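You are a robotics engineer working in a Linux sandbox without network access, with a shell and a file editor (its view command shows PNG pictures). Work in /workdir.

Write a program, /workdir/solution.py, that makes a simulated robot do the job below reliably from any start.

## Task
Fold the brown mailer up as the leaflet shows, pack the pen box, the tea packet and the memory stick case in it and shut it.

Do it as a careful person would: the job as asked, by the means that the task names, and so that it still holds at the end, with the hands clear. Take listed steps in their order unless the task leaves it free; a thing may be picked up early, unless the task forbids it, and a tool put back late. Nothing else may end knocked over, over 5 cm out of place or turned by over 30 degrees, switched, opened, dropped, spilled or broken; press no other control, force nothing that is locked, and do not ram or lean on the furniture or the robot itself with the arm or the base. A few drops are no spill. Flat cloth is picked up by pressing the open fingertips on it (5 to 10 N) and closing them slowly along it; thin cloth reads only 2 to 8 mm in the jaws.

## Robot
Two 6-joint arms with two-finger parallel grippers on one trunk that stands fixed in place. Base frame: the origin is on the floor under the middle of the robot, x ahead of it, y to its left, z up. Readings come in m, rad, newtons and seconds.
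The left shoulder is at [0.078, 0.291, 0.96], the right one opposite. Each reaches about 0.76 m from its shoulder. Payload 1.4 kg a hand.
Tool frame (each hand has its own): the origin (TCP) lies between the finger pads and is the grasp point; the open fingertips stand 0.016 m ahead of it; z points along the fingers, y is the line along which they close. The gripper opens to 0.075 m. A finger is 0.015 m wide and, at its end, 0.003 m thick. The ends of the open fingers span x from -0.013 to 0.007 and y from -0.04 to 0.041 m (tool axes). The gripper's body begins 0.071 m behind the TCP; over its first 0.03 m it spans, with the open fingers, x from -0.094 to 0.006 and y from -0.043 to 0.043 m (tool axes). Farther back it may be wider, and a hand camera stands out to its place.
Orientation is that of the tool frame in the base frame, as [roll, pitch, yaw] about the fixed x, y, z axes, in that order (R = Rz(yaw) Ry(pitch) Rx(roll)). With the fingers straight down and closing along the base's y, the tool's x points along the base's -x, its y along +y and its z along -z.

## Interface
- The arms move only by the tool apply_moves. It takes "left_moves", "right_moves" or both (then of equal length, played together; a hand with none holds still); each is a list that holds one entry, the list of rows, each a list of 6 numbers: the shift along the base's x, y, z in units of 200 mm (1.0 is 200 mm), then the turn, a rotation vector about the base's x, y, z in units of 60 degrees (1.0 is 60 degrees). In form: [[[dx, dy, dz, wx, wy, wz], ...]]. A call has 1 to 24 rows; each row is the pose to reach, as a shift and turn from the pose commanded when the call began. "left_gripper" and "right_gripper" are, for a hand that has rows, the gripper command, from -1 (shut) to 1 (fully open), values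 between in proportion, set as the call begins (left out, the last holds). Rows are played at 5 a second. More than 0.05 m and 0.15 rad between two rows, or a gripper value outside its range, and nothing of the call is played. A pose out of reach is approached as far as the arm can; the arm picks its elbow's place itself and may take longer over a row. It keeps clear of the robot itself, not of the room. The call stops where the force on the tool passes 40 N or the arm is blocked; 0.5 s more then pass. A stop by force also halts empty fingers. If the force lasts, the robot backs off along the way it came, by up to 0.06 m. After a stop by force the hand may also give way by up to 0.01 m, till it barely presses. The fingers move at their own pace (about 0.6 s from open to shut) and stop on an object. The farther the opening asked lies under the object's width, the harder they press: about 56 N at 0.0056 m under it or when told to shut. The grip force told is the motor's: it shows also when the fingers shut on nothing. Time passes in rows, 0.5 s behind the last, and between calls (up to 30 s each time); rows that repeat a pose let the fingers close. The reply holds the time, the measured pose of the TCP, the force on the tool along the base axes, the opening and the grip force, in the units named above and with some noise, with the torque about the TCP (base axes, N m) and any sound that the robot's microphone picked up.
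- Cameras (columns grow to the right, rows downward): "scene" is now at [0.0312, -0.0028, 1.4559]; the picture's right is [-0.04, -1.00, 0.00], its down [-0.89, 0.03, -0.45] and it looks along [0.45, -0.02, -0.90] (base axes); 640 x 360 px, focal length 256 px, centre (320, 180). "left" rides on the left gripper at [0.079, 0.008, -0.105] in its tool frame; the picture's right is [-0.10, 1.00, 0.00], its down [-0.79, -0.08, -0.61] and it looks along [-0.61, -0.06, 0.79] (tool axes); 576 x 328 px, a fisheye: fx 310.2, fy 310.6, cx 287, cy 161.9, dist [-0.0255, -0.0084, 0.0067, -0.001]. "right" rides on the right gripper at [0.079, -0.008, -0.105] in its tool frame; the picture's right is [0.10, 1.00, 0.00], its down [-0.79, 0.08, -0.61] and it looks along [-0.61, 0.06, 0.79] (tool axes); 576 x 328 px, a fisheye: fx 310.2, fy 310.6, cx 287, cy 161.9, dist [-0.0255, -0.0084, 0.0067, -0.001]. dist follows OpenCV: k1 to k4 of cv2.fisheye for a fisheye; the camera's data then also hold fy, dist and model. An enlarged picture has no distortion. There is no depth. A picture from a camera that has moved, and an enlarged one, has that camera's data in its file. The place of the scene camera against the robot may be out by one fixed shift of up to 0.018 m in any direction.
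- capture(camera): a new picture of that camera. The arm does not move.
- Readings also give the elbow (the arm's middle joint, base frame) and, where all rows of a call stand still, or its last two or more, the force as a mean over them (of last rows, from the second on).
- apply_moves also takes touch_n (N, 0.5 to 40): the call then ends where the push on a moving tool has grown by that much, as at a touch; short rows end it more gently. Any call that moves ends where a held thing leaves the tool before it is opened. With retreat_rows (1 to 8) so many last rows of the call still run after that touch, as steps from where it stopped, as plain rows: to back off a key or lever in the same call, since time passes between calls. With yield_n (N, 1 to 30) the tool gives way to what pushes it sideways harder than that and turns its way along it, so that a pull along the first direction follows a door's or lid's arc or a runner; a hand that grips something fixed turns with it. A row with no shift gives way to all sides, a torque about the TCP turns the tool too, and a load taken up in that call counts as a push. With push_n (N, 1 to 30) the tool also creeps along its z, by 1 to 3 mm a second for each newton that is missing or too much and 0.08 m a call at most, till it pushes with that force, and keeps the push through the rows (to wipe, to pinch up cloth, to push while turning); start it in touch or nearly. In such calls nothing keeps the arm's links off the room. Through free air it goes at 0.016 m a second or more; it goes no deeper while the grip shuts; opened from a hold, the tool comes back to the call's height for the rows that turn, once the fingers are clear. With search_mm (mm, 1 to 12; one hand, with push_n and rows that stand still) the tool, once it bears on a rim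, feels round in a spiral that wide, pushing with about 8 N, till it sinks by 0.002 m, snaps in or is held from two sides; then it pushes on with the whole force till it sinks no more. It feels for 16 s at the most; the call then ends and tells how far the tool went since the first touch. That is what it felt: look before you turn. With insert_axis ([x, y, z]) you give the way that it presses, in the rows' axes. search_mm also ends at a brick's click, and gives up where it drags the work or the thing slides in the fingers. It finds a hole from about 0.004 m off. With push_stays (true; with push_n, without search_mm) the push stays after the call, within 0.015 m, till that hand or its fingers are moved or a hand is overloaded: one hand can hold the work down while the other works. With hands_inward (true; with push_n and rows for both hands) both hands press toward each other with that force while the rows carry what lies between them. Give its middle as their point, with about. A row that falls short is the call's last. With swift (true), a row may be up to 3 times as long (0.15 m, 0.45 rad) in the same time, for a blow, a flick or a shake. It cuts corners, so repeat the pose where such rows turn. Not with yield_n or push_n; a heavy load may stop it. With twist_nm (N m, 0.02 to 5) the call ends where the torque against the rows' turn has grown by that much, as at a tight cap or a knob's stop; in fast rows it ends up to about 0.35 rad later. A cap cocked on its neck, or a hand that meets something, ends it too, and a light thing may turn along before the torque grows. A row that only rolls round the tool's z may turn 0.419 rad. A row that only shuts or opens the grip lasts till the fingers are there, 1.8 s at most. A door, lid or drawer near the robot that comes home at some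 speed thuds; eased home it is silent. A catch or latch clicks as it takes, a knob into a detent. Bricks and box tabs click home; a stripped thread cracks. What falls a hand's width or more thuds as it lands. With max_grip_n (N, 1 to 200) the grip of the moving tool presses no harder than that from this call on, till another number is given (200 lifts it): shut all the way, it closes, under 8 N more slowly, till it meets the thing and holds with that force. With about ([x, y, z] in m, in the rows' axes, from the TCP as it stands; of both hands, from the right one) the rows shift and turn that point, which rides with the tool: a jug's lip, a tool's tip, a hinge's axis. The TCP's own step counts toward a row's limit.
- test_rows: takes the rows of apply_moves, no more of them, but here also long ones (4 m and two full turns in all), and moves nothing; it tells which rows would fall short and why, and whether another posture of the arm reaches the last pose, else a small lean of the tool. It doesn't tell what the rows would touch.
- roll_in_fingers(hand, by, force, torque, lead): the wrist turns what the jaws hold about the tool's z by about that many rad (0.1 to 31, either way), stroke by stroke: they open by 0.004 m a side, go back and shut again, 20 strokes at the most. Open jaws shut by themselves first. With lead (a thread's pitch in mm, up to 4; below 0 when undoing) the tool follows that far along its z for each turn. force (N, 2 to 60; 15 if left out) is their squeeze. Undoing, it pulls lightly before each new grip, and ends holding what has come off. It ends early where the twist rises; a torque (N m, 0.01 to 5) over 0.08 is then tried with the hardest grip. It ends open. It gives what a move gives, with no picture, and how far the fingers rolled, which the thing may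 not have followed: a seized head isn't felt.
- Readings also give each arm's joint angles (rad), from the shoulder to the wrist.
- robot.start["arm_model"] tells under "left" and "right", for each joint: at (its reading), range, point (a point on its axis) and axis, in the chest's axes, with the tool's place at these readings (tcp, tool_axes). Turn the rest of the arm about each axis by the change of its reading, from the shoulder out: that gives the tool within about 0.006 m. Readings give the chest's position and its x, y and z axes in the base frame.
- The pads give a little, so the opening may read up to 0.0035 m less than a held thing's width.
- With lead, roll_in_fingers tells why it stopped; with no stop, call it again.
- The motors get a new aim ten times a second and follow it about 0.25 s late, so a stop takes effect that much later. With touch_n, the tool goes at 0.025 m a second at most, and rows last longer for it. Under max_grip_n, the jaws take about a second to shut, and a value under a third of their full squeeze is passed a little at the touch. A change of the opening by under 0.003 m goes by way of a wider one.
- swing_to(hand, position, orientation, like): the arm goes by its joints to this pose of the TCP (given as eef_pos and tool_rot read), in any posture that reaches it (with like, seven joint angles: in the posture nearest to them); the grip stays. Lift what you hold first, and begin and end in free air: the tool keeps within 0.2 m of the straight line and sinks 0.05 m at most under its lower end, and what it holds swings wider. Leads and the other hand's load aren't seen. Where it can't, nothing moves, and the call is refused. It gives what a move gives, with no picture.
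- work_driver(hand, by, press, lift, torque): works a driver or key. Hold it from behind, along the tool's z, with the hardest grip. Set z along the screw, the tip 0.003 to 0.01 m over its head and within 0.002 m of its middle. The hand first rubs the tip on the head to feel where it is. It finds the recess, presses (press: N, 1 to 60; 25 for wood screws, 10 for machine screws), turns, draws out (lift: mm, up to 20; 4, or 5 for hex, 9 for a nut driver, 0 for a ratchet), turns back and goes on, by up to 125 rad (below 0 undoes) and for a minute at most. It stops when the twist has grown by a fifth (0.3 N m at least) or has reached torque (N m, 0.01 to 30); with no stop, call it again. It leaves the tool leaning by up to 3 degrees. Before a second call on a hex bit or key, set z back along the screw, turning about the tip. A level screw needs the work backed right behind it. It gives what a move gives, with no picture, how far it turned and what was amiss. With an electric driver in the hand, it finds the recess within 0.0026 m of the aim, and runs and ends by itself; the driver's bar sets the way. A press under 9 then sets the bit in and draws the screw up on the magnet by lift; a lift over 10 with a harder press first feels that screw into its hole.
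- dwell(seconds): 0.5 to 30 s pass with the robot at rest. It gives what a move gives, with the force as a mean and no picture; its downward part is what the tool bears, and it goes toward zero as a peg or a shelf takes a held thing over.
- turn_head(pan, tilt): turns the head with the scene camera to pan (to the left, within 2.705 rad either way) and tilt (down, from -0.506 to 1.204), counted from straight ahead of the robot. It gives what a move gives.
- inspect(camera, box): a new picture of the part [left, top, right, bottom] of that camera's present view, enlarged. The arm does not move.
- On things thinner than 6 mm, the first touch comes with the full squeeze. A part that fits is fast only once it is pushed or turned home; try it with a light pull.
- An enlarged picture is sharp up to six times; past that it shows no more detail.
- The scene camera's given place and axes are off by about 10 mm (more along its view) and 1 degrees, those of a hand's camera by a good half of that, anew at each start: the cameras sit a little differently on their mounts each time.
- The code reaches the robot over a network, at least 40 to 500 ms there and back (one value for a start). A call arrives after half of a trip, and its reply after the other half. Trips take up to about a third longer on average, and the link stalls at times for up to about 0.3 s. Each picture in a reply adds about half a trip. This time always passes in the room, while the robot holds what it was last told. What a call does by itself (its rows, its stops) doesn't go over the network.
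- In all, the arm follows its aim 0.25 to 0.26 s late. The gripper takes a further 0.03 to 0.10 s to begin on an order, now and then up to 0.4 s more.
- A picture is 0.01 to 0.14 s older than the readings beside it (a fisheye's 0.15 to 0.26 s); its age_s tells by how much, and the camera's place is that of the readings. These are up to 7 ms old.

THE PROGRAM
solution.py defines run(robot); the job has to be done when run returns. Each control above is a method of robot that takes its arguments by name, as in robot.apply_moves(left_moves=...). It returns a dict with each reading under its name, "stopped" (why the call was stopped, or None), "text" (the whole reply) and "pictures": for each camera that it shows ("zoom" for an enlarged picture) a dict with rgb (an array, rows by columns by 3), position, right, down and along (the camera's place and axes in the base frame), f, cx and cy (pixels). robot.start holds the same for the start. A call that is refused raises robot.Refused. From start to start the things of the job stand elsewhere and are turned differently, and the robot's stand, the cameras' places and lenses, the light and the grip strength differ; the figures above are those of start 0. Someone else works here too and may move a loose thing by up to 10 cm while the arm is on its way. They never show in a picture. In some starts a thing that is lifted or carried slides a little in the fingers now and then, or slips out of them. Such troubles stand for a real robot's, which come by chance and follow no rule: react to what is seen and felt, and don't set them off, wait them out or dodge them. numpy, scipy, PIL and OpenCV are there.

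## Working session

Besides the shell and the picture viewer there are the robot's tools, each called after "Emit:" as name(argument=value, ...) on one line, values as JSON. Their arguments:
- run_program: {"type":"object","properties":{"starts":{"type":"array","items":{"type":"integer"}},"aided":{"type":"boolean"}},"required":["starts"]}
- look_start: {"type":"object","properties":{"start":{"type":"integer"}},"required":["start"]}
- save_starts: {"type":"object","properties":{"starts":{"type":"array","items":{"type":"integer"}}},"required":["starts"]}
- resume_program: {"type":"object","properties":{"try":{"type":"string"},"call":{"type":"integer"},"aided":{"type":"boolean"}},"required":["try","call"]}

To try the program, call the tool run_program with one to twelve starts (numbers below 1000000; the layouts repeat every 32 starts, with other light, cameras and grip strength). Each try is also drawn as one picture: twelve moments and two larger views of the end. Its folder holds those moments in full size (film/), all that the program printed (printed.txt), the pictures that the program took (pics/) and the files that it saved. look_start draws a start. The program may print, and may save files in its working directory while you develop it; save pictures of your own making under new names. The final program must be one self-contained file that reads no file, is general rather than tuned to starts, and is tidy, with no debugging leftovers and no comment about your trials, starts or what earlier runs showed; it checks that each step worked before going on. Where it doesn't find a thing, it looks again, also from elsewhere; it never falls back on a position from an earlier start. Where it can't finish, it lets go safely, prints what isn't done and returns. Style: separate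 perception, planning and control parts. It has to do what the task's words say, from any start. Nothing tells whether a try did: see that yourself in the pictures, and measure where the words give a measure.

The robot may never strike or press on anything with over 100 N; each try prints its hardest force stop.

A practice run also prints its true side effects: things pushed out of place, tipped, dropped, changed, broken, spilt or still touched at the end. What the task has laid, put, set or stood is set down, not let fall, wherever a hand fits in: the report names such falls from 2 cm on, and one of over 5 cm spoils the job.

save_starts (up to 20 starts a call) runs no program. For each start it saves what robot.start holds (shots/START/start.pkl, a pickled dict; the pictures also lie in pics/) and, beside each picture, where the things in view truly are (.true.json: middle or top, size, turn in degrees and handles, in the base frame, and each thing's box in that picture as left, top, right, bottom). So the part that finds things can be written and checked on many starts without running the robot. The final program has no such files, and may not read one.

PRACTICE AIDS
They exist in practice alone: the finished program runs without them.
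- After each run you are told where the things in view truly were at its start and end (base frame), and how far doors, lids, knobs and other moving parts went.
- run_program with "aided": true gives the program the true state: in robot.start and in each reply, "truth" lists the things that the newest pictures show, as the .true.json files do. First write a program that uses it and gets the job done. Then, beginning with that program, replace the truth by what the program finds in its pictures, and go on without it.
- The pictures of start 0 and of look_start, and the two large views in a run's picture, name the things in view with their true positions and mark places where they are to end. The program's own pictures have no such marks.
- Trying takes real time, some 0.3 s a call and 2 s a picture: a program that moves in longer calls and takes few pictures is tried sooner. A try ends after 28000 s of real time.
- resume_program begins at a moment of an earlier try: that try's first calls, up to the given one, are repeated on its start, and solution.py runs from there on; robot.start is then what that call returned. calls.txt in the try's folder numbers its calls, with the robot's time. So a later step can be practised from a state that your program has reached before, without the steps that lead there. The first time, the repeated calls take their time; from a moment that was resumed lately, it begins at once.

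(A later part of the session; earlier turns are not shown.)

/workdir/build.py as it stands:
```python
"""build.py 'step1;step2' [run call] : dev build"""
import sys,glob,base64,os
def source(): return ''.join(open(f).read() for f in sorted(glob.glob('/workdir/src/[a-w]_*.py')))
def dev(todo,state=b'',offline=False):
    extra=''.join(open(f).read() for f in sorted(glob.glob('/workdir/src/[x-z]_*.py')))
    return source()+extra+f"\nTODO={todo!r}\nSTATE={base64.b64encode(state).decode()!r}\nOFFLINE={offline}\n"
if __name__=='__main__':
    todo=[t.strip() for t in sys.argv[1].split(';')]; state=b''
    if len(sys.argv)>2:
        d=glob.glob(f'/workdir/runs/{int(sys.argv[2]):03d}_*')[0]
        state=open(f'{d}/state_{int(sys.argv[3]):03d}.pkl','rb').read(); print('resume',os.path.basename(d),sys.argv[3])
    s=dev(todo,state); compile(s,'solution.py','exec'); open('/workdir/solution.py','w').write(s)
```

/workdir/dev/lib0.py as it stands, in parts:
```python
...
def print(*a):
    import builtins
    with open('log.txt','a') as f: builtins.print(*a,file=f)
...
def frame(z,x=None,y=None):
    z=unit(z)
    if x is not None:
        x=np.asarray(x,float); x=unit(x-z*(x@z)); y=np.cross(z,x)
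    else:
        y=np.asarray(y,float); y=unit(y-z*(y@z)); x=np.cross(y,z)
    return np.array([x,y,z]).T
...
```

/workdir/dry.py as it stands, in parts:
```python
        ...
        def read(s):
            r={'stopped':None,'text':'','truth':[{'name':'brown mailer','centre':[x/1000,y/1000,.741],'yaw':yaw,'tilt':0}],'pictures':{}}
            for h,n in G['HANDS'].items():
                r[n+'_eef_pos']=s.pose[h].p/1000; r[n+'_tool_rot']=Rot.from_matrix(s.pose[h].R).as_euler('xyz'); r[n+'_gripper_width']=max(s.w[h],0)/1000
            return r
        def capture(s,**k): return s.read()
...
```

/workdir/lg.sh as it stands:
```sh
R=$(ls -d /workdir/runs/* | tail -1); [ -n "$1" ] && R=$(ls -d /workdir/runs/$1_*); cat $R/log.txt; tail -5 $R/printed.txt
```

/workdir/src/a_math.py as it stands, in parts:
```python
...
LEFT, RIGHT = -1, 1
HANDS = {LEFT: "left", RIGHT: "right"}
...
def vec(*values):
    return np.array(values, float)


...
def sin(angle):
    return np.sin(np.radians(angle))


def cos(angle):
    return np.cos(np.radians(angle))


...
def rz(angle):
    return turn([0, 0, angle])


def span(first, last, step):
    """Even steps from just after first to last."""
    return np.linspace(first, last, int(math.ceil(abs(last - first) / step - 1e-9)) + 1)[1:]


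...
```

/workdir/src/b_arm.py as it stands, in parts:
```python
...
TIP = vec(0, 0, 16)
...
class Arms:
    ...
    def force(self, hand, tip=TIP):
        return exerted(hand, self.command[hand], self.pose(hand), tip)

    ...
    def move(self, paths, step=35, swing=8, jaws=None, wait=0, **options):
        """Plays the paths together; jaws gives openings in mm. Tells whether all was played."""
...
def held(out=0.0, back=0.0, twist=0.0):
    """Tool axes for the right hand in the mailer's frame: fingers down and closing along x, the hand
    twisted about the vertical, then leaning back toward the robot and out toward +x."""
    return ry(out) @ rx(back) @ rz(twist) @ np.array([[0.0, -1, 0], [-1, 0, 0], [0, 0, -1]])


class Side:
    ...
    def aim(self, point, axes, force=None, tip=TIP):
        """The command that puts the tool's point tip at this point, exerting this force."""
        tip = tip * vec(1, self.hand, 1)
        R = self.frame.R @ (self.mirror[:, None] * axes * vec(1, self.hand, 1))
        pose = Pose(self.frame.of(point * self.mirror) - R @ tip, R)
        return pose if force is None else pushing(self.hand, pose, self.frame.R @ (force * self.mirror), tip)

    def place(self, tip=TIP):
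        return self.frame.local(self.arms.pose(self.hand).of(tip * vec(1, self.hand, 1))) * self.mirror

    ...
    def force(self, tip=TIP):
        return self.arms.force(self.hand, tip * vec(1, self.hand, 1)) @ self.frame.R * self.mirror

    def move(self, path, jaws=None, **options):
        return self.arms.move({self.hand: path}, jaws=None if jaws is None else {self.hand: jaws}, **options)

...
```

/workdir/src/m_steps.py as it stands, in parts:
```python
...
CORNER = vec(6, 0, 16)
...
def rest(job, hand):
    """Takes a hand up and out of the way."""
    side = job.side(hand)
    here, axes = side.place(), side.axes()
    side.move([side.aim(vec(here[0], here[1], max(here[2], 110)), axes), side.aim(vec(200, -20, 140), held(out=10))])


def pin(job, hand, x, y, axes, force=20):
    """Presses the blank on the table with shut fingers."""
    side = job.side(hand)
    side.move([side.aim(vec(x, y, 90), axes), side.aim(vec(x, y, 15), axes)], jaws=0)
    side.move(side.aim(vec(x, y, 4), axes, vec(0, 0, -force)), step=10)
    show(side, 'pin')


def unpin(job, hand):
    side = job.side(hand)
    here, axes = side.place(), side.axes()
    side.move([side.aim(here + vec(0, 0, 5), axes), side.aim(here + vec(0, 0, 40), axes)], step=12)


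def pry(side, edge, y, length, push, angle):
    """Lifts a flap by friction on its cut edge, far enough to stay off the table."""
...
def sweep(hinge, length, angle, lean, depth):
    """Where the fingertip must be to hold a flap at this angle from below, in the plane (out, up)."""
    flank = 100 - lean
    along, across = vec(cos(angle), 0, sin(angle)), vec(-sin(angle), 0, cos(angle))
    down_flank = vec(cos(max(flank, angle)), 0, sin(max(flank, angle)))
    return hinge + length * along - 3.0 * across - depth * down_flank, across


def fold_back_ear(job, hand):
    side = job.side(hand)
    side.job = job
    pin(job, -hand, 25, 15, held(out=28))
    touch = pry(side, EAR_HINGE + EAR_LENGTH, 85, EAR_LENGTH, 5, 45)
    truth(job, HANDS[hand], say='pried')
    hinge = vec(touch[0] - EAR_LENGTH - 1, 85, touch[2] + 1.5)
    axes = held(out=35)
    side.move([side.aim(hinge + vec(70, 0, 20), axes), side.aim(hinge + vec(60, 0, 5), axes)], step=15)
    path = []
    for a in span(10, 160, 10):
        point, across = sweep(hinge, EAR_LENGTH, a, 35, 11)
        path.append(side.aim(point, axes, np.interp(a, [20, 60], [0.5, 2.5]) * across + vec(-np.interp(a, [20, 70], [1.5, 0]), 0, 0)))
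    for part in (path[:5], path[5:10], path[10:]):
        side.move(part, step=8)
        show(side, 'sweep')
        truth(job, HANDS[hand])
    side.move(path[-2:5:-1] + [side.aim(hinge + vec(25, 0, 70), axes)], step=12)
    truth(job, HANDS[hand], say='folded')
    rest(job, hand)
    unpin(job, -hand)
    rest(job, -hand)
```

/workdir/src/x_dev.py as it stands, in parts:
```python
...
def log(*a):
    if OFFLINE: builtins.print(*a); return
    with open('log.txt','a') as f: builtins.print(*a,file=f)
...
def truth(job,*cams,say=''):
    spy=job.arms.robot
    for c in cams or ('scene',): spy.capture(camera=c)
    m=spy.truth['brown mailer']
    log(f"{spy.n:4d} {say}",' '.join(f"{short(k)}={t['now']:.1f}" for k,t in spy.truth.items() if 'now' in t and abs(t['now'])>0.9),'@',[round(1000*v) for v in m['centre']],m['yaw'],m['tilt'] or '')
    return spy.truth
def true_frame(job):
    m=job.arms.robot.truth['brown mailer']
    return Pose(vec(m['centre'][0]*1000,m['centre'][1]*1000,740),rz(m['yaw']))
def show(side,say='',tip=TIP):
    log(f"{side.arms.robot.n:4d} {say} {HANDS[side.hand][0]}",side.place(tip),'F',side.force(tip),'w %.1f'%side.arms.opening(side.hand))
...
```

```bash
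sh /workdir/lg.sh
```

```text
== setup(job)
   state 1
== rest(job,RIGHT)
   state 2
== fold_back_ear(job,RIGHT)
   4 pin l [28.7 11.5  2.3] F [ -0.8   0.2 -20.1] w 0.0
   6 table r [156.6  82.2   1.1] F [-0.3  0.5 -3.7] w 0.1
   7 edge r [139.2  82.3   2.5] F [-4.6  0.7 -1.6] w 0.1
   8 lifted r [127.   81.8  35.1] F [-4.8 -0.3 -1.9] w 0.1
   9  Rbe=41.2 @ [386, 118, 741] -95.0 
  11 pried Rbe=16.0 @ [386, 118, 741] -95.0 
  13 sweep r [99.6 85.7 43.7] F [ 0.  -0.1  0.8] w 0.1
  14  Rbe=14.8 @ [386, 118, 741] -95.0 
  15 sweep r [70.9 82.2 45. ] F [-0.7  0.3 -0.8] w 0.1
  16  Rbe=14.8 @ [386, 118, 741] -95.0 
  17 sweep r [57.3 80.2 12.3] F [-0.8  0.2 -1.1] w 0.1
  18  Rbe=14.8 @ [386, 118, 741] -95.0 
  20 folded Rbe=14.8 @ [386, 118, 741] -95.0 
   state 23
== upd(job)
  24  Rbe=14.8 @ [386, 118, 741] -95.0 
   state 24
== fold_back_ear(job,LEFT)
  26 pin r [37.1  7.7 -1.2] F [ -1.8   0.3 -21.1] w 0.1
  28 table l [154.1  79.6  -0.2] F [ 0.1  0.9 -3.9] w 0.0
  29 edge l [139.9  81.3   0.3] F [-4.5  0.8 -2.1] w 0.0
  30 lifted l [130.7  81.   28.5] F [-5.8 -1.3  0.9] w 0.0
  31  Rbe=14.8 Lbe=34.1 @ [386, 118, 741] -95.0 
  33 pried Rbe=14.8 Lbe=12.2 @ [386, 118, 741] -95.0 
  35 sweep l [108.2  85.4  36. ] F [-1.8  0.2  0.6] w 0.0
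  36  Rbe=14.8 Lbe=68.2 @ [386, 118, 741] -95.0 
  37 sweep l [78.3 83.6 35. ] F [-1.8  0.1  0.2] w 0.0
  38  Rbe=14.8 Lbe=118.3 @ [386, 118, 741] -95.0 
  39 sweep l [59.2 84.4 15. ] F [-1.9  0.3 -2.1] w 0.0
  40  Rbe=14.8 Lbe=164.9 @ [386, 118, 741] -95.0 
  42 folded Rbe=14.8 Lbe=86.1 @ [386, 118, 741] -95.0 
   state 45
== upd(job)
  46  Rbe=14.8 Lbe=86.1 @ [386, 118, 741] -95.0 
   state 46
```

```bash
cd /workdir && python3 - <<'EOF'
s=open('src/m_steps.py').read()
s=s.replace("EAR_LENGTH, 5, 45)","EAR_LENGTH, 5, 60)")
s=s.replace("""    side.move([side.aim(hinge + vec(70, 0, 20), axes), side.aim(hinge + vec(60, 0, 5), axes)], step=15)
    path = []
    for a in span(10, 160, 10):""","""    side.move([side.aim(hinge + vec(70, 0, 20), axes), side.aim(hinge + vec(62, 0, 0), axes, vec(0, 0, -1.5)),
               side.aim(hinge + vec(42, 0, 0), axes, vec(-1.5, 0, -1))], step=8)
    path = []
    for a in span(18, 163, 10):""")
open('src/m_steps.py','w').write(s)
EOF
cat >> src/y_try.py <<'EOF'
def trialf(job,x,axes,push,h=17):
    side=job.side(RIGHT); spy=job.arms.robot; tip=CORNER; edge=-124.6
    side.move([side.aim(vec(x,edge-10,25),axes,tip=tip),side.aim(vec(x,edge-10,10),axes,tip=tip)],jaws=0)
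    side.move(side.aim(vec(x,edge-10,0),axes,vec(0,0,-3),tip),step=8)
    t=side.place(tip)
    side.move(side.aim(vec(x,edge,t[2]),axes,vec(0,push,-1),tip),step=6)
    e=side.place(tip); f=side.force(tip)
    side.move(side.aim(e+vec(0,2,h),axes,vec(0,push+0.7,2.7-push*h/70),tip),step=5)
    l=side.place(tip); f2=side.force(tip); spy.capture(camera='right')
    a=spy.truth.get('front wall',{}).get('now')
    side.move([side.aim(l+vec(0,-6,0),axes,tip=tip),side.aim(vec(x,edge-10,25),axes,tip=tip)],step=12)
    job.frame=true_frame(job)
    return f"z {t[2]:4.1f} edge {e[1]-edge:4.1f} {e[2]-t[2]:4.1f} F {f[1]:4.1f} lift {l[1]-e[1]:5.1f} {l[2]-e[2]:4.1f} {f2} -> {a} {job.frame.p}"
def gridf(job):
    pin(job,LEFT,-10,-25,held(out=33))
    side=job.side(RIGHT); side.move(side.aim(vec(60,-120,80),held(twist=100)))
    for push in (6,8):
      for out,back,twist in ((-12,18,22),(-18,18,22),(-6,18,22),(-12,10,15),(-18,25,30)):
            log(push,out,back,twist,trialf(job,30,rz(-90)@held(out,-back,180+twist),push))
    rest(job,RIGHT); unpin(job,LEFT); rest(job,LEFT)
EOF
T='setup(job);rest(job,RIGHT);fold_back_ear(job,RIGHT);upd(job);fold_back_ear(job,LEFT);upd(job);gridf(job);upd(job)'
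python3 dry.py "$T" 386,118,-95 380,70,-90; python3 build.py "$T"
```

```text
POSE (386.0, 118.0, -95.0)
**trialf:2<gridf:5                                   margin 0.63 r4 gap 2 ('base', 'cam') axes 156 plate 42 table 59
**trialf:3<gridf:5                                   margin 0.73 rreach gap 2 ('f-', 'cam') axes 155 plate 42 table 49
**trialf:5<gridf:5                                   margin 0.69 rreach gap 2 ('base', 'cam') axes 146 plate 47 table 49
**trialf:7<gridf:5                                   margin 0.67 rreach gap 1 ('base', 'cam') axes 146 plate 53 table 53
**trialf:10<gridf:5                                  margin 0.69 r4 gap 2 ('base', 'cam') axes 153 plate 42 table 60
POSE (380.0, 70.0, -90.0)
**trialf:2<gridf:5                                   margin 0.75 r4 gap 2 ('base', 'cam') axes 156 plate 35 table 59
**trialf:3<gridf:5                                   margin 0.86 r4 gap 2 ('f-', 'cam') axes 155 plate 35 table 49
**trialf:5<gridf:5                                   margin 0.85 r4 gap 2 ('base', 'cam') axes 146 plate 40 table 49
**trialf:7<gridf:5                                   margin 0.80 r4 gap 1 ('base', 'cam') axes 146 plate 46 table 53
**trialf:10<gridf:5                                  margin 0.80 r4 gap 2 ('base', 'cam') axes 153 plate 35 table 60
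```

```bash
cd /workdir && sed -i 's/pin(job,LEFT,-10,-25,held(out=33))/pin(job,LEFT,0,-15,held(out=33,back=-8,twist=40))/' src/y_try.py
T='setup(job);rest(job,RIGHT);fold_back_ear(job,RIGHT);upd(job);fold_back_ear(job,LEFT);upd(job);gridf(job);upd(job)'
python3 dry.py "$T" 386,118,-95; python3 build.py "$T"
```

```text
POSE (386.0, 118.0, -95.0)
```

Emit:
run_program(starts=[9], aided=true)

```text
start 9: the program ran to its end; ended at 185 s after 113 calls; force stops 0; side effects: none; picture: runs/031_start9/film.png
truly, at the start (base frame, m): brown mailer middle [0.386, 0.118, 0.741], turned -95.0 degrees; pen box middle [0.492, -0.293, 0.748], turned -81.0 degrees; brown mailer inside top [0.39, 0.118, 0.743], turned -95.0 degrees; tea packet middle [0.329, -0.28, 0.748], turned 95.0 degrees; memory stick case middle [0.601, -0.323, 0.748], turned 50.0 degrees; brown mailer right front ear middle [0.288, 0.01, 0.741], turned to -0.0 degrees (shut 90.0, open 0.0); brown mailer front wall middle [0.297, 0.126, 0.741], turned to 0.0 degrees (shut 90.0, open 0.0); brown mailer right inner wall middle [0.368, -0.089, 0.741], turned to 0.0 degrees (shut 90.0, open 0.0); brown mailer right outer wall middle [0.375, -0.013, 0.741], turned to -0.0 degrees (shut 90.0, open 0.0); brown mailer right wall top middle [0.372, -0.051, 0.741], turned to 0.0 degrees (shut 90.0, open 0.0); brown mailer right back ear middle [0.464, -0.005, 0.741], turned to 0.0 degrees (shut 90.0, open 0.0); brown mailer left front ear middle [0.308, 0.242, 0.741], turned to -0.0 degrees (shut 90.0, open 0.0); brown mailer back wall middle [0.475, 0.111, 0.741], turned to -0.0 degrees (shut 90.0, open 0.0); brown mailer left outer wall middle [0.397, 0.249, 0.741], turned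 to -0.0 degrees (shut 90.0, open 0.0); brown mailer left wall top middle [0.4, 0.288, 0.741], turned to 0.0 degrees (shut 90.0, open 0.0); brown mailer left back ear middle [0.483, 0.227, 0.741], turned to 0.0 degrees (shut 90.0, open 0.0)
truly, at the end (base frame, m): brown mailer middle [0.386, 0.119, 0.741], turned -95.0 degrees; pen box middle [0.492, -0.293, 0.748], turned -81.0 degrees; brown mailer inside top [0.39, 0.118, 0.743], turned -95.0 degrees; tea packet middle [0.329, -0.28, 0.748], turned 95.0 degrees; memory stick case middle [0.601, -0.323, 0.748], turned 50.0 degrees; brown mailer left inner wall middle [0.403, 0.326, 0.742], turned to -0.0 degrees (shut 90.0, open 0.0); brown mailer left wall top middle [0.4, 0.288, 0.742], turned to -0.0 degrees (shut 90.0, open 0.0); brown mailer right inner wall middle [0.369, -0.089, 0.742], turned to -0.0 degrees (shut 90.0, open 0.0); brown mailer right wall top middle [0.372, -0.051, 0.742], turned to -0.0 degrees (shut 90.0, open 0.0); brown mailer left outer wall middle [0.397, 0.25, 0.742], turned to 0.1 degrees (shut 90.0, open 0.0); brown mailer right outer wall middle [0.375, -0.013, 0.742], turned to 0.0 degrees (shut 90.0, open 0.0); brown mailer right front ear middle [0.289, 0.01, 0.742], turned to 0.0 degrees (shut 90.0, open 0.0); brown mailer left front ear middle [0.308, 0.242, 0.742], turned to 0.2 degrees (shut 90.0, open 0.0); brown mailer left back ear middle [0.482, 0.204, 0.766], turned to 87.7 degrees (shut 90.0, open 0.0); brown mailer right back ear middle [0.466, 0.015, 0.765], turned to 79.4 degrees (shut 90.0, open 0.0); brown mailer front wall middle [0.297, 0.126, 0.742], turned to 0.1 degrees (shut 90.0, open 0.0)
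truly, parts that move: brown mailer right front ear turns from 90 (shut) to 0 (open) degrees: -0 at the start, -0 to -0 on the way, 0 at the end; brown mailer front wall turns from 90 (shut) to 0 (open) degrees: 0 at the start, 0 to 0.1 on the way, 0.1 at the end; brown mailer right inner wall turns from 90 (shut) to 0 (open) degrees: 0 at the start, 0 to 0 on the way, -0 at the end; brown mailer right outer wall turns from 90 (shut) to 0 (open) degrees: -0 at the start, -0 to -0 on the way, 0 at the end; brown mailer right wall top turns from 90 (shut) to 0 (open) degrees: 0 at the start, 0 to 0 on the way, -0 at the end; brown mailer right back ear turns from 90 (shut) to 0 (open) degrees: 0 at the start, 0 to 157.2 on the way, 79.4 at the end; brown mailer left front ear turns from 90 (shut) to 0 (open) degrees: -0 at the start, -0 to 0.2 on the way, 0.2 at the end; brown mailer back wall turns from 90 (shut) to 0 (open) degrees: -0 at the start, -0 to 0.3 on the way, 0 at the end
```

```bash
sh /workdir/lg.sh
```

```text
== setup(job)
   state 1
== rest(job,RIGHT)
   state 2
== fold_back_ear(job,RIGHT)
   4 pin l [30.3 12.4  2.3] F [ -1.2   0.2 -20.3] w 0.0
   6 table r [156.6  81.8   0.8] F [-0.3  0.5 -3.7] w 0.0
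   7 edge r [139.   82.7   2.1] F [-4.6  0.6 -1.5] w 0.0
   8 lifted r [99.5 77.9 36.8] F [-1.2  0.2 -0.8] w 0.0
   9  Rbe=17.4 @ [386, 118, 741] -95.0 
  11 pried Rbe=17.4 @ [386, 118, 741] -95.0 
  13 sweep r [101.3  84.   40.1] F [-1.1  0.1  1.1] w 0.0
  14  Rbe=75.0 @ [386, 118, 741] -95.0 
  15 sweep r [69.  84.6 46.8] F [-1.4  0.2 -1.9] w 0.0
  16  Rbe=111.7 @ [386, 118, 741] -95.0 
  17 sweep r [52. 83. 16.] F [-0.2  0.1 -1.9] w 0.0
  18  Rbe=157.2 @ [386, 118, 741] -95.0 
  20 folded Rbe=81.7 @ [386, 118, 741] -95.0 
   state 23
== upd(job)
  24  Rbe=81.7 @ [386, 118, 741] -95.0 
   state 24
== fold_back_ear(job,LEFT)
  26 pin r [36.9  8.1 -1.3] F [ -1.8   0.2 -21. ] w 0.0
  28 table l [153.6  79.6  -0.2] F [ 0.2  0.9 -3.9] w 0.0
  29 edge l [140.   80.8   0.4] F [-4.5  0.9 -2.2] w 0.0
  30 lifted l [122.1  80.3  38.6] F [-5.2 -0.9 -1.3] w 0.0
  31  Rbe=80.7 Lbe=49.9 @ [386, 118, 741] -95.0 
  33 pried Rbe=80.6 Lbe=21.8 @ [386, 118, 741] -95.0 
  35 sweep l [104.4  86.9  35.1] F [-1.3 -0.6  1.6] w 0.0
  36  Rbe=80.2 Lbe=73.1 @ [386, 118, 741] -95.0 
  37 sweep l [75.1 84.2 33.8] F [-1.6 -0.1  0.3] w 0.0
  38  Rbe=80.2 Lbe=123.3 @ [386, 118, 741] -95.0 
  39 sweep l [57.9 85.2 13.8] F [-1.6  0.  -2.2] w 0.0
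  40  Rbe=80.2 Lbe=168.7 @ [386, 118, 741] -95.0 
  42 folded Rbe=80.2 Lbe=87.8 @ [386, 119, 741] -95.0 
   state 45
== upd(job)
  46  Rbe=79.4 Lbe=87.8 @ [386, 119, 741] -95.0 
   state 46
== gridf(job)
  48 pin l [  5.6 -16.6   3.8] F [ -1.4   0.1 -20.9] w 0.0
6 -12 18 22 z -7.1 edge -7.9 -0.3 F  7.1 lift   4.2 11.1 [0.4 6.2 3.5] -> 0.0 [386. 119. 740.]
6 -18 18 22 z -5.6 edge -8.4 -0.1 F  7.1 lift  39.6 23.1 [-0.2  0.9  0.6] -> 0.0 [386. 119. 740.]
6 -6 18 22 z -7.1 edge -7.0 -2.2 F  7.0 lift   3.3 10.7 [0.6 6.4 3.9] -> 0.0 [386. 119. 740.]
6 -12 10 15 z -5.1 edge -7.7 -0.3 F  7.1 lift   3.5  9.5 [0.1 6.6 3.6] -> 0.0 [386. 119. 740.]
6 -18 25 30 z -7.5 edge -8.9 -0.5 F  7.1 lift  29.7 16.0 [0.3 2.3 3. ] -> 0.0 [386. 119. 740.]
8 -12 18 22 z -5.8 edge -6.9 -0.3 F  9.0 lift   3.8  8.5 [0.5 8.3 4. ] -> 0.0 [386. 119. 740.]
8 -18 18 22 z -5.9 edge -7.4 -0.3 F  9.1 lift   4.0  9.3 [0.6 8.4 3.5] -> 0.0 [386. 119. 740.]
8 -6 18 22 z -7.1 edge -6.0 -0.7 F  8.9 lift   2.8  7.9 [1.  8.3 4.6] -> 0.0 [386. 119. 740.]
8 -12 10 15 z -6.1 edge -7.5  0.1 F  9.1 lift   3.7  8.6 [0.1 8.3 3.5] -> 0.0 [386. 119. 740.]
8 -18 25 30 z -6.8 edge -7.9 -1.4 F  8.9 lift   5.3 11.6 [0.8 8.2 3. ] -> 0.0 [386. 119. 740.]
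   state 112
== upd(job)
 113  Rbe=79.4 Lbe=87.7 @ [386, 119, 741] -95.0 
   state 113
```

```bash
cd /workdir && cat >> src/y_try.py <<'EOF'
def creep(job):
    spy=job.arms.robot; hand=RIGHT
    side=job.side(hand); side.job=job
    pin(job,LEFT,25,15,held(out=28))
    touch=pry(side,142,-80,49.5,5,50)
    hinge=vec(touch[0]-50.5,-80,touch[2]+1.5); axes=held(out=35)
    side.move([side.aim(hinge+vec(70,0,20),axes),side.aim(hinge+vec(62,0,0),axes,vec(0,0,-1.5)),side.aim(hinge+vec(42,0,0),axes,vec(-1.5,0,-1))],step=8)
    path=[]
    for a in span(18,108,10):
        point,across=sweep(hinge,49.5,a,35,11)
        path.append(side.aim(point,axes,np.interp(a,[20,60],[0.5,2.5])*across+vec(-np.interp(a,[20,70],[1.5,0]),0,0)))
    for hold in (0,5,30,90,0,0):
        side.move(path,step=8); 
        for k in range(0,hold,30): spy.dwell(seconds=min(30,hold))
        truth(job,'right',say=f'held {hold}')
        side.move(path[::-1],step=12); truth(job,'right',say='   free')
        spy.dwell(seconds=30); truth(job,'right',say='   +30')
EOF
python3 build.py 'creep(job)' 31 46
```

```text
resume 031_start9 46
```

Emit:
resume_program(try="031_start9", call=46, aided=true)

```text
start 9: the program ran to its end; ended at 446 s after 50 calls; force stops 0; side effects: mailer is still touched; picture: runs/032_start9/film.png
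truly, at the start (base frame, m): brown mailer middle [0.386, 0.118, 0.741], turned -95.0 degrees; pen box middle [0.492, -0.293, 0.748], turned -81.0 degrees; brown mailer inside top [0.39, 0.118, 0.743], turned -95.0 degrees; tea packet middle [0.329, -0.28, 0.748], turned 95.0 degrees; memory stick case middle [0.601, -0.323, 0.748], turned 50.0 degrees; brown mailer right front ear middle [0.288, 0.01, 0.741], turned to -0.0 degrees (shut 90.0, open 0.0); brown mailer front wall middle [0.297, 0.126, 0.741], turned to 0.0 degrees (shut 90.0, open 0.0); brown mailer right inner wall middle [0.368, -0.089, 0.741], turned to 0.0 degrees (shut 90.0, open 0.0); brown mailer right outer wall middle [0.375, -0.013, 0.741], turned to -0.0 degrees (shut 90.0, open 0.0); brown mailer right wall top middle [0.372, -0.051, 0.741], turned to 0.0 degrees (shut 90.0, open 0.0); brown mailer right back ear middle [0.464, -0.005, 0.741], turned to 0.0 degrees (shut 90.0, open 0.0); brown mailer left front ear middle [0.308, 0.242, 0.741], turned to -0.0 degrees (shut 90.0, open 0.0); brown mailer back wall middle [0.475, 0.111, 0.741], turned to -0.0 degrees (shut 90.0, open 0.0); brown mailer left outer wall middle [0.397, 0.249, 0.741], turned to -0.0 degrees (shut 90.0, open 0.0); brown mailer left wall top middle [0.4, 0.288, 0.741], turned to 0.0 degrees (shut 90.0, open 0.0); brown mailer left back ear middle [0.483, 0.227, 0.741], turned to 0.0 degrees (shut 90.0, open 0.0)
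truly, at the end (base frame, m): brown mailer middle [0.386, 0.118, 0.741], turned -95.0 degrees; pen box middle [0.492, -0.293, 0.748], turned -81.0 degrees; brown mailer inside top [0.39, 0.117, 0.743], turned -95.0 degrees; tea packet middle [0.329, -0.28, 0.748], turned 95.0 degrees; memory stick case middle [0.601, -0.323, 0.748], turned 50.0 degrees; brown mailer right front ear middle [0.288, 0.009, 0.742], turned to 0.0 degrees (shut 90.0, open 0.0); brown mailer back wall middle [0.475, 0.11, 0.741], turned to 0.0 degrees (shut 90.0, open 0.0); brown mailer left back ear middle [0.481, 0.203, 0.765], turned to 87.7 degrees (shut 90.0, open 0.0); brown mailer left outer wall middle [0.397, 0.249, 0.742], turned to 0.0 degrees (shut 90.0, open 0.0); brown mailer right outer wall middle [0.375, -0.013, 0.741], turned to 0.0 degrees (shut 90.0, open 0.0); brown mailer front wall middle [0.297, 0.125, 0.741], turned to 0.0 degrees (shut 90.0, open 0.0); brown mailer right wall top middle [0.371, -0.052, 0.742], turned to -0.0 degrees (shut 90.0, open 0.0); brown mailer left front ear middle [0.308, 0.241, 0.742], turned to 0.0 degrees (shut 90.0, open 0.0); brown mailer left wall top middle [0.4, 0.288, 0.742], turned to -0.0 degrees (shut 90.0, open 0.0); brown mailer right inner wall middle [0.368, -0.09, 0.742], turned to -0.0 degrees (shut 90.0, open 0.0); brown mailer right back ear middle [0.465, 0.014, 0.765], turned to 78.9 degrees (shut 90.0, open 0.0)
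truly, parts that move: brown mailer right front ear turns from 90 (shut) to 0 (open) degrees: -0 at the start, -0 to -0 on the way, 0 at the end; brown mailer front wall turns from 90 (shut) to 0 (open) degrees: 0 at the start, 0 to 0 on the way, 0 at the end; brown mailer right inner wall turns from 90 (shut) to 0 (open) degrees: 0 at the start, 0 to 0 on the way, -0 at the end; brown mailer right outer wall turns from 90 (shut) to 0 (open) degrees: -0 at the start, -0 to -0 on the way, 0 at the end; brown mailer right wall top turns from 90 (shut) to 0 (open) degrees: 0 at the start, 0 to 0 on the way, -0 at the end; brown mailer right back ear turns from 90 (shut) to 0 (open) degrees: 0 at the start, 0 to 156 on the way, 78.9 at the end; brown mailer left front ear turns from 90 (shut) to 0 (open) degrees: -0 at the start, -0 to -0 on the way, 0 at the end; brown mailer back wall turns from 90 (shut) to 0 (open) degrees: -0 at the start, -0 to 0.7 on the way, 0 at the end
```

```bash
sh /workdir/lg.sh | sed 's/@.*//'
```

```text
== creep(job)
  48 pin l [31.8 10.3  2.3] F [ -1.6   0.4 -20.7] w 0.2
  !! 50 right hand out of reach, approached as far as the arm can: row 2 (row 2: the arm would meet the robot's body; short by 0.007 m and 0.0 rad)
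  50 table r [154.2 -80.3   8.3] F [0. 0. 0.] w 0.1
  51 edge r [106.9 -74.6  14.7] F [-0.5  0.1 -0.2] w 0.1
  52 lifted r [ 61.8 -73.   49.9] F [ 0.  -0.3  0.6] w 0.1
  53  Rbe=79.1 Lbe=88.0 
  57 held 0 Rbe=79.1 Lbe=88.0 
  59    free Rbe=79.1 Lbe=88.0 
  61    +30 Rbe=79.1 Lbe=87.9 
  64 held 5 Rbe=79.1 Lbe=87.9 
  66    free Rbe=79.1 Lbe=87.9 
  68    +30 Rbe=79.1 Lbe=87.9 
  71 held 30 Rbe=79.1 Lbe=87.9 
  73    free Rbe=79.1 Lbe=87.9 
  75    +30 Rbe=79.0 Lbe=87.9 
  80 held 90 Rbe=79.0 Lbe=87.8 
  82    free Rbe=79.0 Lbe=87.8 
  84    +30 Rbe=79.0 Lbe=87.7 
  86 held 0 Rbe=78.9 Lbe=87.7 
  88    free Rbe=78.9 Lbe=87.7 
  90    +30 Rbe=78.9 Lbe=87.7 
  92 held 0 Rbe=78.9 Lbe=87.7 
  94    free Rbe=78.9 Lbe=87.7 
  96    +30 Rbe=78.9 Lbe=87.7 
   state 96
```

```bash
cd /workdir && cat >> src/y_try.py <<'EOF'
def creep(job):
    spy=job.arms.robot; hand=RIGHT
    side=job.side(hand); side.job=job
    pin(job,LEFT,-10,0,held(out=25))
    touch=pry(side,242,0,146,3.5,40)
    truth(job,'right',say='pried')
    hinge=vec(touch[0]-147,0,touch[2]+1.5); axes=held(out=35)
    side.move([side.aim(hinge+vec(165,0,40),axes),side.aim(hinge+vec(155,0,8),axes),side.aim(hinge+vec(130,0,8),axes,vec(-0.5,0,0))],step=12)
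    path=[]
    for a in span(12,88,8):
        point,across=sweep(hinge,146,a,35,15)
        path.append(side.aim(point,axes,1*across+vec(-np.interp(a,[20,70],[1,0]),0,0)))
    for hold in (0,5,30,90,0,0):
        side.move(path,step=12); 
        for k in range(0,hold,30): spy.dwell(seconds=min(30,hold))
        truth(job,'right',say=f'held {hold}')
        side.move(path[::-1],step=20); truth(job,'right',say='   free')
        spy.dwell(seconds=30); truth(job,'right',say='   +30')
EOF
python3 dry.py 'setup(job);creep(job)' 386,118,-95; python3 build.py 'creep(job)' 31 46
```

```text
POSE (386.0, 118.0, -95.0)
resume 031_start9 46
```

Emit:
resume_program(try="031_start9", call=46, aided=true)

```text
start 9: the program ran to its end; ended at 457 s after 52 calls; force stops 0; side effects: mailer is still touched; picture: runs/033_start9/film.png
truly, at the start (base frame, m): brown mailer middle [0.386, 0.118, 0.741], turned -95.0 degrees; pen box middle [0.492, -0.293, 0.748], turned -81.0 degrees; brown mailer inside top [0.39, 0.118, 0.743], turned -95.0 degrees; tea packet middle [0.329, -0.28, 0.748], turned 95.0 degrees; memory stick case middle [0.601, -0.323, 0.748], turned 50.0 degrees; brown mailer right front ear middle [0.288, 0.01, 0.741], turned to -0.0 degrees (shut 90.0, open 0.0); brown mailer front wall middle [0.297, 0.126, 0.741], turned to 0.0 degrees (shut 90.0, open 0.0); brown mailer right inner wall middle [0.368, -0.089, 0.741], turned to 0.0 degrees (shut 90.0, open 0.0); brown mailer right outer wall middle [0.375, -0.013, 0.741], turned to -0.0 degrees (shut 90.0, open 0.0); brown mailer right wall top middle [0.372, -0.051, 0.741], turned to 0.0 degrees (shut 90.0, open 0.0); brown mailer right back ear middle [0.464, -0.005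, 0.741], turned to 0.0 degrees (shut 90.0, open 0.0); brown mailer left front ear middle [0.308, 0.242, 0.741], turned to -0.0 degrees (shut 90.0, open 0.0); brown mailer back wall middle [0.475, 0.111, 0.741], turned to -0.0 degrees (shut 90.0, open 0.0); brown mailer left outer wall middle [0.397, 0.249, 0.741], turned to -0.0 degrees (shut 90.0, open 0.0); brown mailer left wall top middle [0.4, 0.288, 0.741], turned to 0.0 degrees (shut 90.0, open 0.0); brown mailer left back ear middle [0.483, 0.227, 0.741], turned to 0.0 degrees (shut 90.0, open 0.0)
truly, at the end (base frame, m): brown mailer middle [0.386, 0.118, 0.741], turned -95.0 degrees; pen box middle [0.492, -0.293, 0.748], turned -81.0 degrees; brown mailer inside top [0.39, 0.117, 0.743], turned -95.0 degrees; tea packet middle [0.329, -0.28, 0.748], turned 95.0 degrees; memory stick case middle [0.601, -0.323, 0.748], turned 50.0 degrees; brown mailer right inner wall middle [0.368, -0.089, 0.756], turned to 0.5 degrees (shut 90.0, open 0.0); brown mailer right wall top middle [0.371, -0.052, 0.748], turned to 6.2 degrees (shut 90.0, open 0.0); brown mailer front wall middle [0.297, 0.125, 0.742], turned to 0.0 degrees (shut 90.0, open 0.0); brown mailer back wall middle [0.475, 0.11, 0.741], turned to 0.0 degrees (shut 90.0, open 0.0); brown mailer right outer wall middle [0.375, -0.013, 0.745], turned to 5.0 degrees (shut 90.0, open 0.0); brown mailer left outer wall middle [0.397, 0.249, 0.742], turned to 0.0 degrees (shut 90.0, open 0.0); brown mailer left back ear middle [0.481, 0.203, 0.765], turned to 87.7 degrees (shut 90.0, open 0.0); brown mailer right back ear middle [0.465, 0.014, 0.765], turned to 78.9 degrees (shut 90.0, open 0.0); brown mailer left front ear middle [0.307, 0.241, 0.742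], turned to 0.0 degrees (shut 90.0, open 0.0); brown mailer right front ear middle [0.288, 0.009, 0.742], turned to 0.0 degrees (shut 90.0, open 0.0); brown mailer left wall top middle [0.4, 0.287, 0.742], turned to -0.0 degrees (shut 90.0, open 0.0)
truly, parts that move: brown mailer right front ear turns from 90 (shut) to 0 (open) degrees: -0 at the start, -0 to -0 on the way, 0 at the end; brown mailer front wall turns from 90 (shut) to 0 (open) degrees: 0 at the start, 0 to 0.1 on the way, 0 at the end; brown mailer right inner wall turns from 90 (shut) to 0 (open) degrees: 0 at the start, -1.2 to 14.4 on the way, 0.5 at the end; brown mailer right outer wall turns from 90 (shut) to 0 (open) degrees: -0 at the start, -0 to 24.7 on the way, 5 at the end; brown mailer right wall top turns from 90 (shut) to 0 (open) degrees: 0 at the start, 0 to 19.9 on the way, 6.2 at the end; brown mailer right back ear turns from 90 (shut) to 0 (open) degrees: 0 at the start, 0 to 79.1 on the way, 78.9 at the end; brown mailer left front ear turns from 90 (shut) to 0 (open) degrees: -0 at the start, -0 to -0 on the way, 0 at the end; brown mailer back wall turns from 90 (shut) to 0 (open) degrees: -0 at the start, -0 to -0 on the way, 0 at the end
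```

```bash
sh /workdir/lg.sh | sed 's/@.*//; s/[LR]be=[0-9.]*//g'
```

```text
== creep(job)
  48 pin l [-2.2 -5.2  2.6] F [ -1.8   0.3 -21.1] w 0.2
  50 table r [256.4  -3.6   0.1] F [-0.2  0.6 -3.8] w 0.1
  51 edge r [242.   -1.    1.5] F [-3.4  0.5 -2. ] w 0.1
  53 lifted r [202.3   0.6  94.7] F [-2.5 -0.3 -0.7] w 0.1
  54  Riw=14.4 Row=24.7 Rwt=19.9   
  56 pried Riw=-1.2 Row=5.0 Rwt=3.9   
  59 held 0 Row=4.6 Rwt=6.5   
  61    free Row=4.7 Rwt=6.5   
  63    +30 Row=4.7 Rwt=6.5   
  66 held 5 Row=4.7 Rwt=6.5   
  68    free Row=4.7 Rwt=6.5   
  70    +30 Row=4.7 Rwt=6.4   
  73 held 30 Row=4.8 Rwt=6.4   
  75    free Row=4.8 Rwt=6.4   
  77    +30 Row=4.8 Rwt=6.4   
  82 held 90 Row=4.9 Rwt=6.3   
  84    free Row=4.9 Rwt=6.3   
  86    +30 Row=4.9 Rwt=6.3   
  88 held 0 Row=4.9 Rwt=6.3   
  90    free Row=4.9 Rwt=6.3   
  92    +30 Row=5.0 Rwt=6.3   
  94 held 0 Row=5.0 Rwt=6.2   
  96    free Row=5.0 Rwt=6.2   
  98    +30 Row=5.0 Rwt=6.2   
   state 98
```

```bash
cd /workdir && cat >> src/y_try.py <<'EOF'
def creep(job):
    spy=job.arms.robot; hand=RIGHT
    side=job.side(hand); side.job=job
    hinge=vec(95,0,1.5); axes=held(out=60)
    side.move([side.aim(vec(275,0,60),axes),side.aim(vec(260,0,6),axes),side.aim(vec(225,0,6),axes,vec(-0.5,0,0))],step=12); show(side); truth(job,'right')
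    side.move([side.aim(vec(200,0,25),axes,vec(-0.5,0,0))],step=12); show(side); truth(job,'right')
    path=[side.aim(hinge+vec(r*cos(a),0,r*sin(a)),axes,vec(-sin(a),0,cos(a))*1.5) for a,r in ((15,100),(25,90),(35,75),(45,65),(55,60),(65,60),(75,60),(85,60))]
    for k in (2,4,6): side.move(path[k-2:k],step=12); show(side); truth(job,'right')
    side.move(path[6:],step=12)
    for hold in (0,5,30,90,0,0):
        side.move(path[5:],step=12); 
        for k in range(0,hold,30): spy.dwell(seconds=min(30,hold))
        truth(job,'right',say=f'held {hold}')
        side.move(path[::-1][:-1],step=20); truth(job,'right',say='   free')
        spy.dwell(seconds=30); truth(job,'right',say='   +30')
        side.move(path[1:6],step=20)
EOF
python3 dry.py 'setup(job);creep(job)' 386,118,-95; python3 build.py 'creep(job)' 33 98
```

```text
POSE (386.0, 118.0, -95.0)
**creep:4                                            margin 0.34 l4 gap 999  axes 680 plate 69 table -9
**creep:5                                            margin 0.34 l4 gap 999  axes 660 plate 100 table 4
**creep:7                                            margin 0.34 l4 gap 999  axes 568 plate 100 table 12
resume 033_start9 98
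```

Emit:
resume_program(try="033_start9", call=98, aided=true)

```text
start 9: the program ran to its end; ended at 813 s after 58 calls; force stops 0; side effects: mailer is still touched; picture: runs/034_start9/film.png
truly, at the start (base frame, m): brown mailer middle [0.386, 0.118, 0.741], turned -95.0 degrees; pen box middle [0.492, -0.293, 0.748], turned -81.0 degrees; brown mailer inside top [0.39, 0.118, 0.743], turned -95.0 degrees; tea packet middle [0.329, -0.28, 0.748], turned 95.0 degrees; memory stick case middle [0.601, -0.323, 0.748], turned 50.0 degrees; brown mailer right front ear middle [0.288, 0.01, 0.741], turned to -0.0 degrees (shut 90.0, open 0.0); brown mailer front wall middle [0.297, 0.126, 0.741], turned to 0.0 degrees (shut 90.0, open 0.0); brown mailer right inner wall middle [0.368, -0.089, 0.741], turned to 0.0 degrees (shut 90.0, open 0.0); brown mailer right outer wall middle [0.375, -0.013, 0.741], turned to -0.0 degrees (shut 90.0, open 0.0); brown mailer right wall top middle [0.372, -0.051, 0.741], turned to 0.0 degrees (shut 90.0, open 0.0); brown mailer right back ear middle [0.464, -0.005, 0.741], turned to 0.0 degrees (shut 90.0, open 0.0); brown mailer left front ear middle [0.308, 0.242, 0.741], turned to -0.0 degrees (shut 90.0, open 0.0); brown mailer back wall middle [0.475, 0.111, 0.741], turned to -0.0 degrees (shut 90.0, open 0.0); brown mailer left outer wall middle [0.397, 0.249, 0.741], turned to -0.0 degrees (shut 90.0, open 0.0); brown mailer left wall top middle [0.4, 0.288, 0.741], turned to 0.0 degrees (shut 90.0, open 0.0); brown mailer left back ear middle [0.483, 0.227, 0.741], turned to 0.0 degrees (shut 90.0, open 0.0)
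truly, at the end (base frame, m): brown mailer middle [0.385, 0.117, 0.741], turned -95.0 degrees; pen box middle [0.492, -0.293, 0.748], turned -81.0 degrees; brown mailer inside top [0.389, 0.117, 0.743], turned -95.0 degrees; tea packet middle [0.329, -0.28, 0.748], turned 95.0 degrees; memory stick case middle [0.601, -0.323, 0.748], turned 50.0 degrees; brown mailer right outer wall middle [0.375, -0.014, 0.741], turned to 0.0 degrees (shut 90.0, open 0.0); brown mailer right wall top middle [0.371, -0.053, 0.742], turned to -0.0 degrees (shut 90.0, open 0.0); brown mailer front wall middle [0.296, 0.125, 0.741], turned to 0.0 degrees (shut 90.0, open 0.0); brown mailer back wall middle [0.475, 0.11, 0.741], turned to 0.0 degrees (shut 90.0, open 0.0); brown mailer right inner wall middle [0.368, -0.091, 0.742], turned to 0.1 degrees (shut 90.0, open 0.0); brown mailer right back ear middle [0.465, 0.013, 0.765], turned to 78.7 degrees (shut 90.0, open 0.0); brown mailer right front ear middle [0.288, 0.008, 0.742], turned to 0.0 degrees (shut 90.0, open 0.0); brown mailer left outer wall middle [0.396, 0.248, 0.742], turned to 0.0 degrees (shut 90.0, open 0.0); brown mailer left back ear middle [0.481, 0.203, 0.765], turned to 87.4 degrees (shut 90.0, open 0.0); brown mailer left front ear middle [0.307, 0.24, 0.742], turned to 0.0 degrees (shut 90.0, open 0.0); brown mailer left wall top middle [0.399, 0.287, 0.742], turned to -0.0 degrees (shut 90.0, open 0.0)
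truly, parts that move: brown mailer right front ear turns from 90 (shut) to 0 (open) degrees: -0 at the start, -0 to -0 on the way, 0 at the end; brown mailer front wall turns from 90 (shut) to 0 (open) degrees: 0 at the start, 0 to 0 on the way, 0 at the end; brown mailer right inner wall turns from 90 (shut) to 0 (open) degrees: 0 at the start, 0 to 0.3 on the way, 0.1 at the end; brown mailer right outer wall turns from 90 (shut) to 0 (open) degrees: -0 at the start, -0 to 0.4 on the way, 0 at the end; brown mailer right wall top turns from 90 (shut) to 0 (open) degrees: 0 at the start, 0 to 0.2 on the way, -0 at the end; brown mailer right back ear turns from 90 (shut) to 0 (open) degrees: 0 at the start, 0 to 79.1 on the way, 78.7 at the end; brown mailer left front ear turns from 90 (shut) to 0 (open) degrees: -0 at the start, -0 to -0 on the way, 0 at the end; brown mailer back wall turns from 90 (shut) to 0 (open) degrees: -0 at the start, -0 to -0 on the way, 0 at the end
```

```bash
sh /workdir/lg.sh | sed 's/@.*//; s/[LR]be=[0-9.]*//g'
```

```text
== creep(job)
  99  r [225.1  -0.5   8.9] F [-1.4  0.2 -1.2] w 0.0
 100    
 101  r [199.8  -0.5  25.4] F [-0.5  0.1 -0.3] w 0.0
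 102    
 103  r [174.7   0.5  44.8] F [-0.7  0.2 -0.1] w 0.0
 104    
 105  r [138.4  -1.8  53.6] F [-0.9  0.4 -0.4] w 0.0
 106    
 107  r [119.   -2.4  59. ] F [-1.3  0.5 -0.3] w 0.0
 108    
 111 held 0   
 113    free   
 115    +30   
 119 held 5   
 121    free   
 123    +30   
 127 held 30   
 129    free   
 131    +30   
 137 held 90   
 139    free   
 141    +30   
 144 held 0   
 146    free   
 148    +30   
 151 held 0   
 153    free   
 155    +30   
   state 156
```

```bash
cd /workdir && cat > src/y_try.py <<'EOF'
def setup(job):
    job.frame=true_frame(job)
    job.arms.robot.turn_head(pan=0.2,tilt=1.15)
def upd(job,*c):
    truth(job,*c); job.frame=true_frame(job)
def trial(job,hand,edge,y,axes,tip,w,push,down,part,h=5):
    side=job.side(hand); spy=job.arms.robot
    side.move([side.aim(vec(edge+10,y,25),axes,tip=tip),side.aim(vec(edge+10,y,10),axes,tip=tip)],jaws=w)
    side.move(side.aim(vec(edge+10,y,0),axes,vec(0,0,-3),tip),step=8)
    t=side.place(tip)
    side.move(side.aim(vec(edge-1,y,t[2]),axes,vec(-push-0.3*down,0,-down),tip),step=5)
    e=side.place(tip); f=side.force(tip)
    side.move(side.aim(e+vec(0,0,h),axes,vec(-push,0,1.2),tip),step=5)
    l=side.place(tip); f2=side.force(tip); spy.capture(camera=HANDS[hand])
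    a=spy.truth.get(HANDS[hand]+' '+part,{}).get('now')
    side.move([side.aim(l+vec(6,0,0),axes,tip=tip),side.aim(vec(edge+12,y,25),axes,tip=tip)],step=12)
    return f"[{e[0]-edge:4.1f} {e[2]-t[2]:3.1f}|{l[0]-e[0]:5.1f} {l[2]-e[2]:4.1f}|{a}]"
def grid(job,hand):
    pin(job,-hand,45,15,held(out=35))
    side=job.side(hand); side.move(side.aim(vec(154,85,80),held()))
    P=lambda x,y: vec(x,y,16)
    for name,axes,tip,w in (
        ('closed -20',held(-20,18,-22),CORNER,0),('closed -12',held(-12,18,-22),CORNER,0),('closed -4',held(-4,18,-22),CORNER,0),('closed +4',held(4,18,-22),CORNER,0),
        ('closed -10 flat',held(-10,0,0),TIP,0),('closed 0 sharp',held(0,30,-40),CORNER,0),
        ('pad +7',held(7,0,0),P(0,-37.5),75),('pad +8 corner',held(8,12,-10),P(6,-37.5),75),
        ('flank -8',held(-8,0,0),P(0,15),24),
        ('edge -8',held(-8,0,-90),CORNER,0),('edge -2',held(-2,0,-90),CORNER,0)):
        out=[trial(job,hand,142,85,axes,tip,w,push,down,'back ear') for push in (2.5,5) for down in (1,3)]
        log(f'{name:16s}',*out)
    rest(job,hand); unpin(job,-hand); rest(job,-hand)
EOF
T='setup(job);rest(job,RIGHT);grid(job,LEFT);upd(job)'
python3 dry.py "$T" 386,118,-95; python3 - <<'EOF'
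exec(open('/workdir/src/a_math.py').read()+open('/workdir/src/b_arm.py').read())
print(held())
EOF
```

```text
POSE (386.0, 118.0, -95.0)
[[ 0. -1.  0.]
 [-1.  0.  0.]
 [ 0.  0. -1.]]
```

```bash
cd /workdir && python3 build.py 'setup(job);rest(job,RIGHT);grid(job,LEFT);upd(job)'
```

```text
(no output)
```

Emit:
run_program(starts=[9], aided=true)

```text
start 9: the program ran to its end; ended at 356 s after 273 calls; force stops 0; side effects: none; picture: runs/035_start9/film.png
truly, at the start (base frame, m): brown mailer middle [0.386, 0.118, 0.741], turned -95.0 degrees; pen box middle [0.492, -0.293, 0.748], turned -81.0 degrees; brown mailer inside top [0.39, 0.118, 0.743], turned -95.0 degrees; tea packet middle [0.329, -0.28, 0.748], turned 95.0 degrees; memory stick case middle [0.601, -0.323, 0.748], turned 50.0 degrees; brown mailer right front ear middle [0.288, 0.01, 0.741], turned to -0.0 degrees (shut 90.0, open 0.0); brown mailer front wall middle [0.297, 0.126, 0.741], turned to 0.0 degrees (shut 90.0, open 0.0); brown mailer right inner wall middle [0.368, -0.089, 0.741], turned to 0.0 degrees (shut 90.0, open 0.0); brown mailer right outer wall middle [0.375, -0.013, 0.741], turned to -0.0 degrees (shut 90.0, open 0.0); brown mailer right wall top middle [0.372, -0.051, 0.741], turned to 0.0 degrees (shut 90.0, open 0.0); brown mailer right back ear middle [0.464, -0.005, 0.741], turned to 0.0 degrees (shut 90.0, open 0.0); brown mailer left front ear middle [0.308, 0.242, 0.741], turned to -0.0 degrees (shut 90.0, open 0.0); brown mailer back wall middle [0.475, 0.111, 0.741], turned to -0.0 degrees (shut 90.0, open 0.0); brown mailer left outer wall middle [0.397, 0.249, 0.741], turned to -0.0 degrees (shut 90.0, open 0.0); brown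 mailer left wall top middle [0.4, 0.288, 0.741], turned to 0.0 degrees (shut 90.0, open 0.0); brown mailer left back ear middle [0.483, 0.227, 0.741], turned to 0.0 degrees (shut 90.0, open 0.0)
truly, at the end (base frame, m): brown mailer middle [0.387, 0.12, 0.741], turned -95.0 degrees; pen box middle [0.492, -0.293, 0.748], turned -81.0 degrees; brown mailer inside top [0.391, 0.12, 0.743], turned -95.0 degrees; tea packet middle [0.329, -0.28, 0.748], turned 95.0 degrees; memory stick case middle [0.601, -0.323, 0.748], turned 50.0 degrees; brown mailer left inner wall middle [0.406, 0.328, 0.742], turned to -0.0 degrees (shut 90.0, open 0.0); brown mailer right inner wall middle [0.367, -0.087, 0.742], turned to -0.0 degrees (shut 90.0, open 0.0); brown mailer left wall top middle [0.403, 0.29, 0.742], turned to -0.0 degrees (shut 90.0, open 0.0); brown mailer right wall top middle [0.371, -0.049, 0.742], turned to -0.1 degrees (shut 90.0, open 0.0); brown mailer left outer wall middle [0.399, 0.251, 0.742], turned to 0.0 degrees (shut 90.0, open 0.0); brown mailer right outer wall middle [0.375, -0.011, 0.742], turned to 0.1 degrees (shut 90.0, open 0.0); brown mailer left front ear middle [0.31, 0.244, 0.742], turned to 0.0 degrees (shut 90.0, open 0.0); brown mailer right front ear middle [0.288, 0.013, 0.742], turned to 0.0 degrees (shut 90.0, open 0.0); brown mailer left back ear middle [0.485, 0.228, 0.742], turned to 0.6 degrees (shut 90.0, open 0.0); brown mailer right back ear middle [0.464, -0.004, 0.742], turned to 0.1 degrees (shut 90.0, open 0.0); brown mailer front wall middle [0.298, 0.129, 0.742], turned to 0.0 degrees (shut 90.0, open 0.0)
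truly, parts that move: brown mailer right front ear turns from 90 (shut) to 0 (open) degrees: -0 at the start, -0 to -0 on the way, 0 at the end; brown mailer front wall turns from 90 (shut) to 0 (open) degrees: 0 at the start, 0 to 0 on the way, 0 at the end; brown mailer right inner wall turns from 90 (shut) to 0 (open) degrees: 0 at the start, 0 to 0 on the way, -0 at the end; brown mailer right outer wall turns from 90 (shut) to 0 (open) degrees: -0 at the start, -0 to 0.1 on the way, 0.1 at the end; brown mailer right wall top turns from 90 (shut) to 0 (open) degrees: 0 at the start, -0.1 to 0 on the way, -0.1 at the end; brown mailer right back ear turns from 90 (shut) to 0 (open) degrees: 0 at the start, 0 to 0.1 on the way, 0.1 at the end; brown mailer left front ear turns from 90 (shut) to 0 (open) degrees: -0 at the start, -0 to -0 on the way, 0 at the end; brown mailer back wall turns from 90 (shut) to 0 (open) degrees: -0 at the start, -0 to -0 on the way, 0 at the end
```

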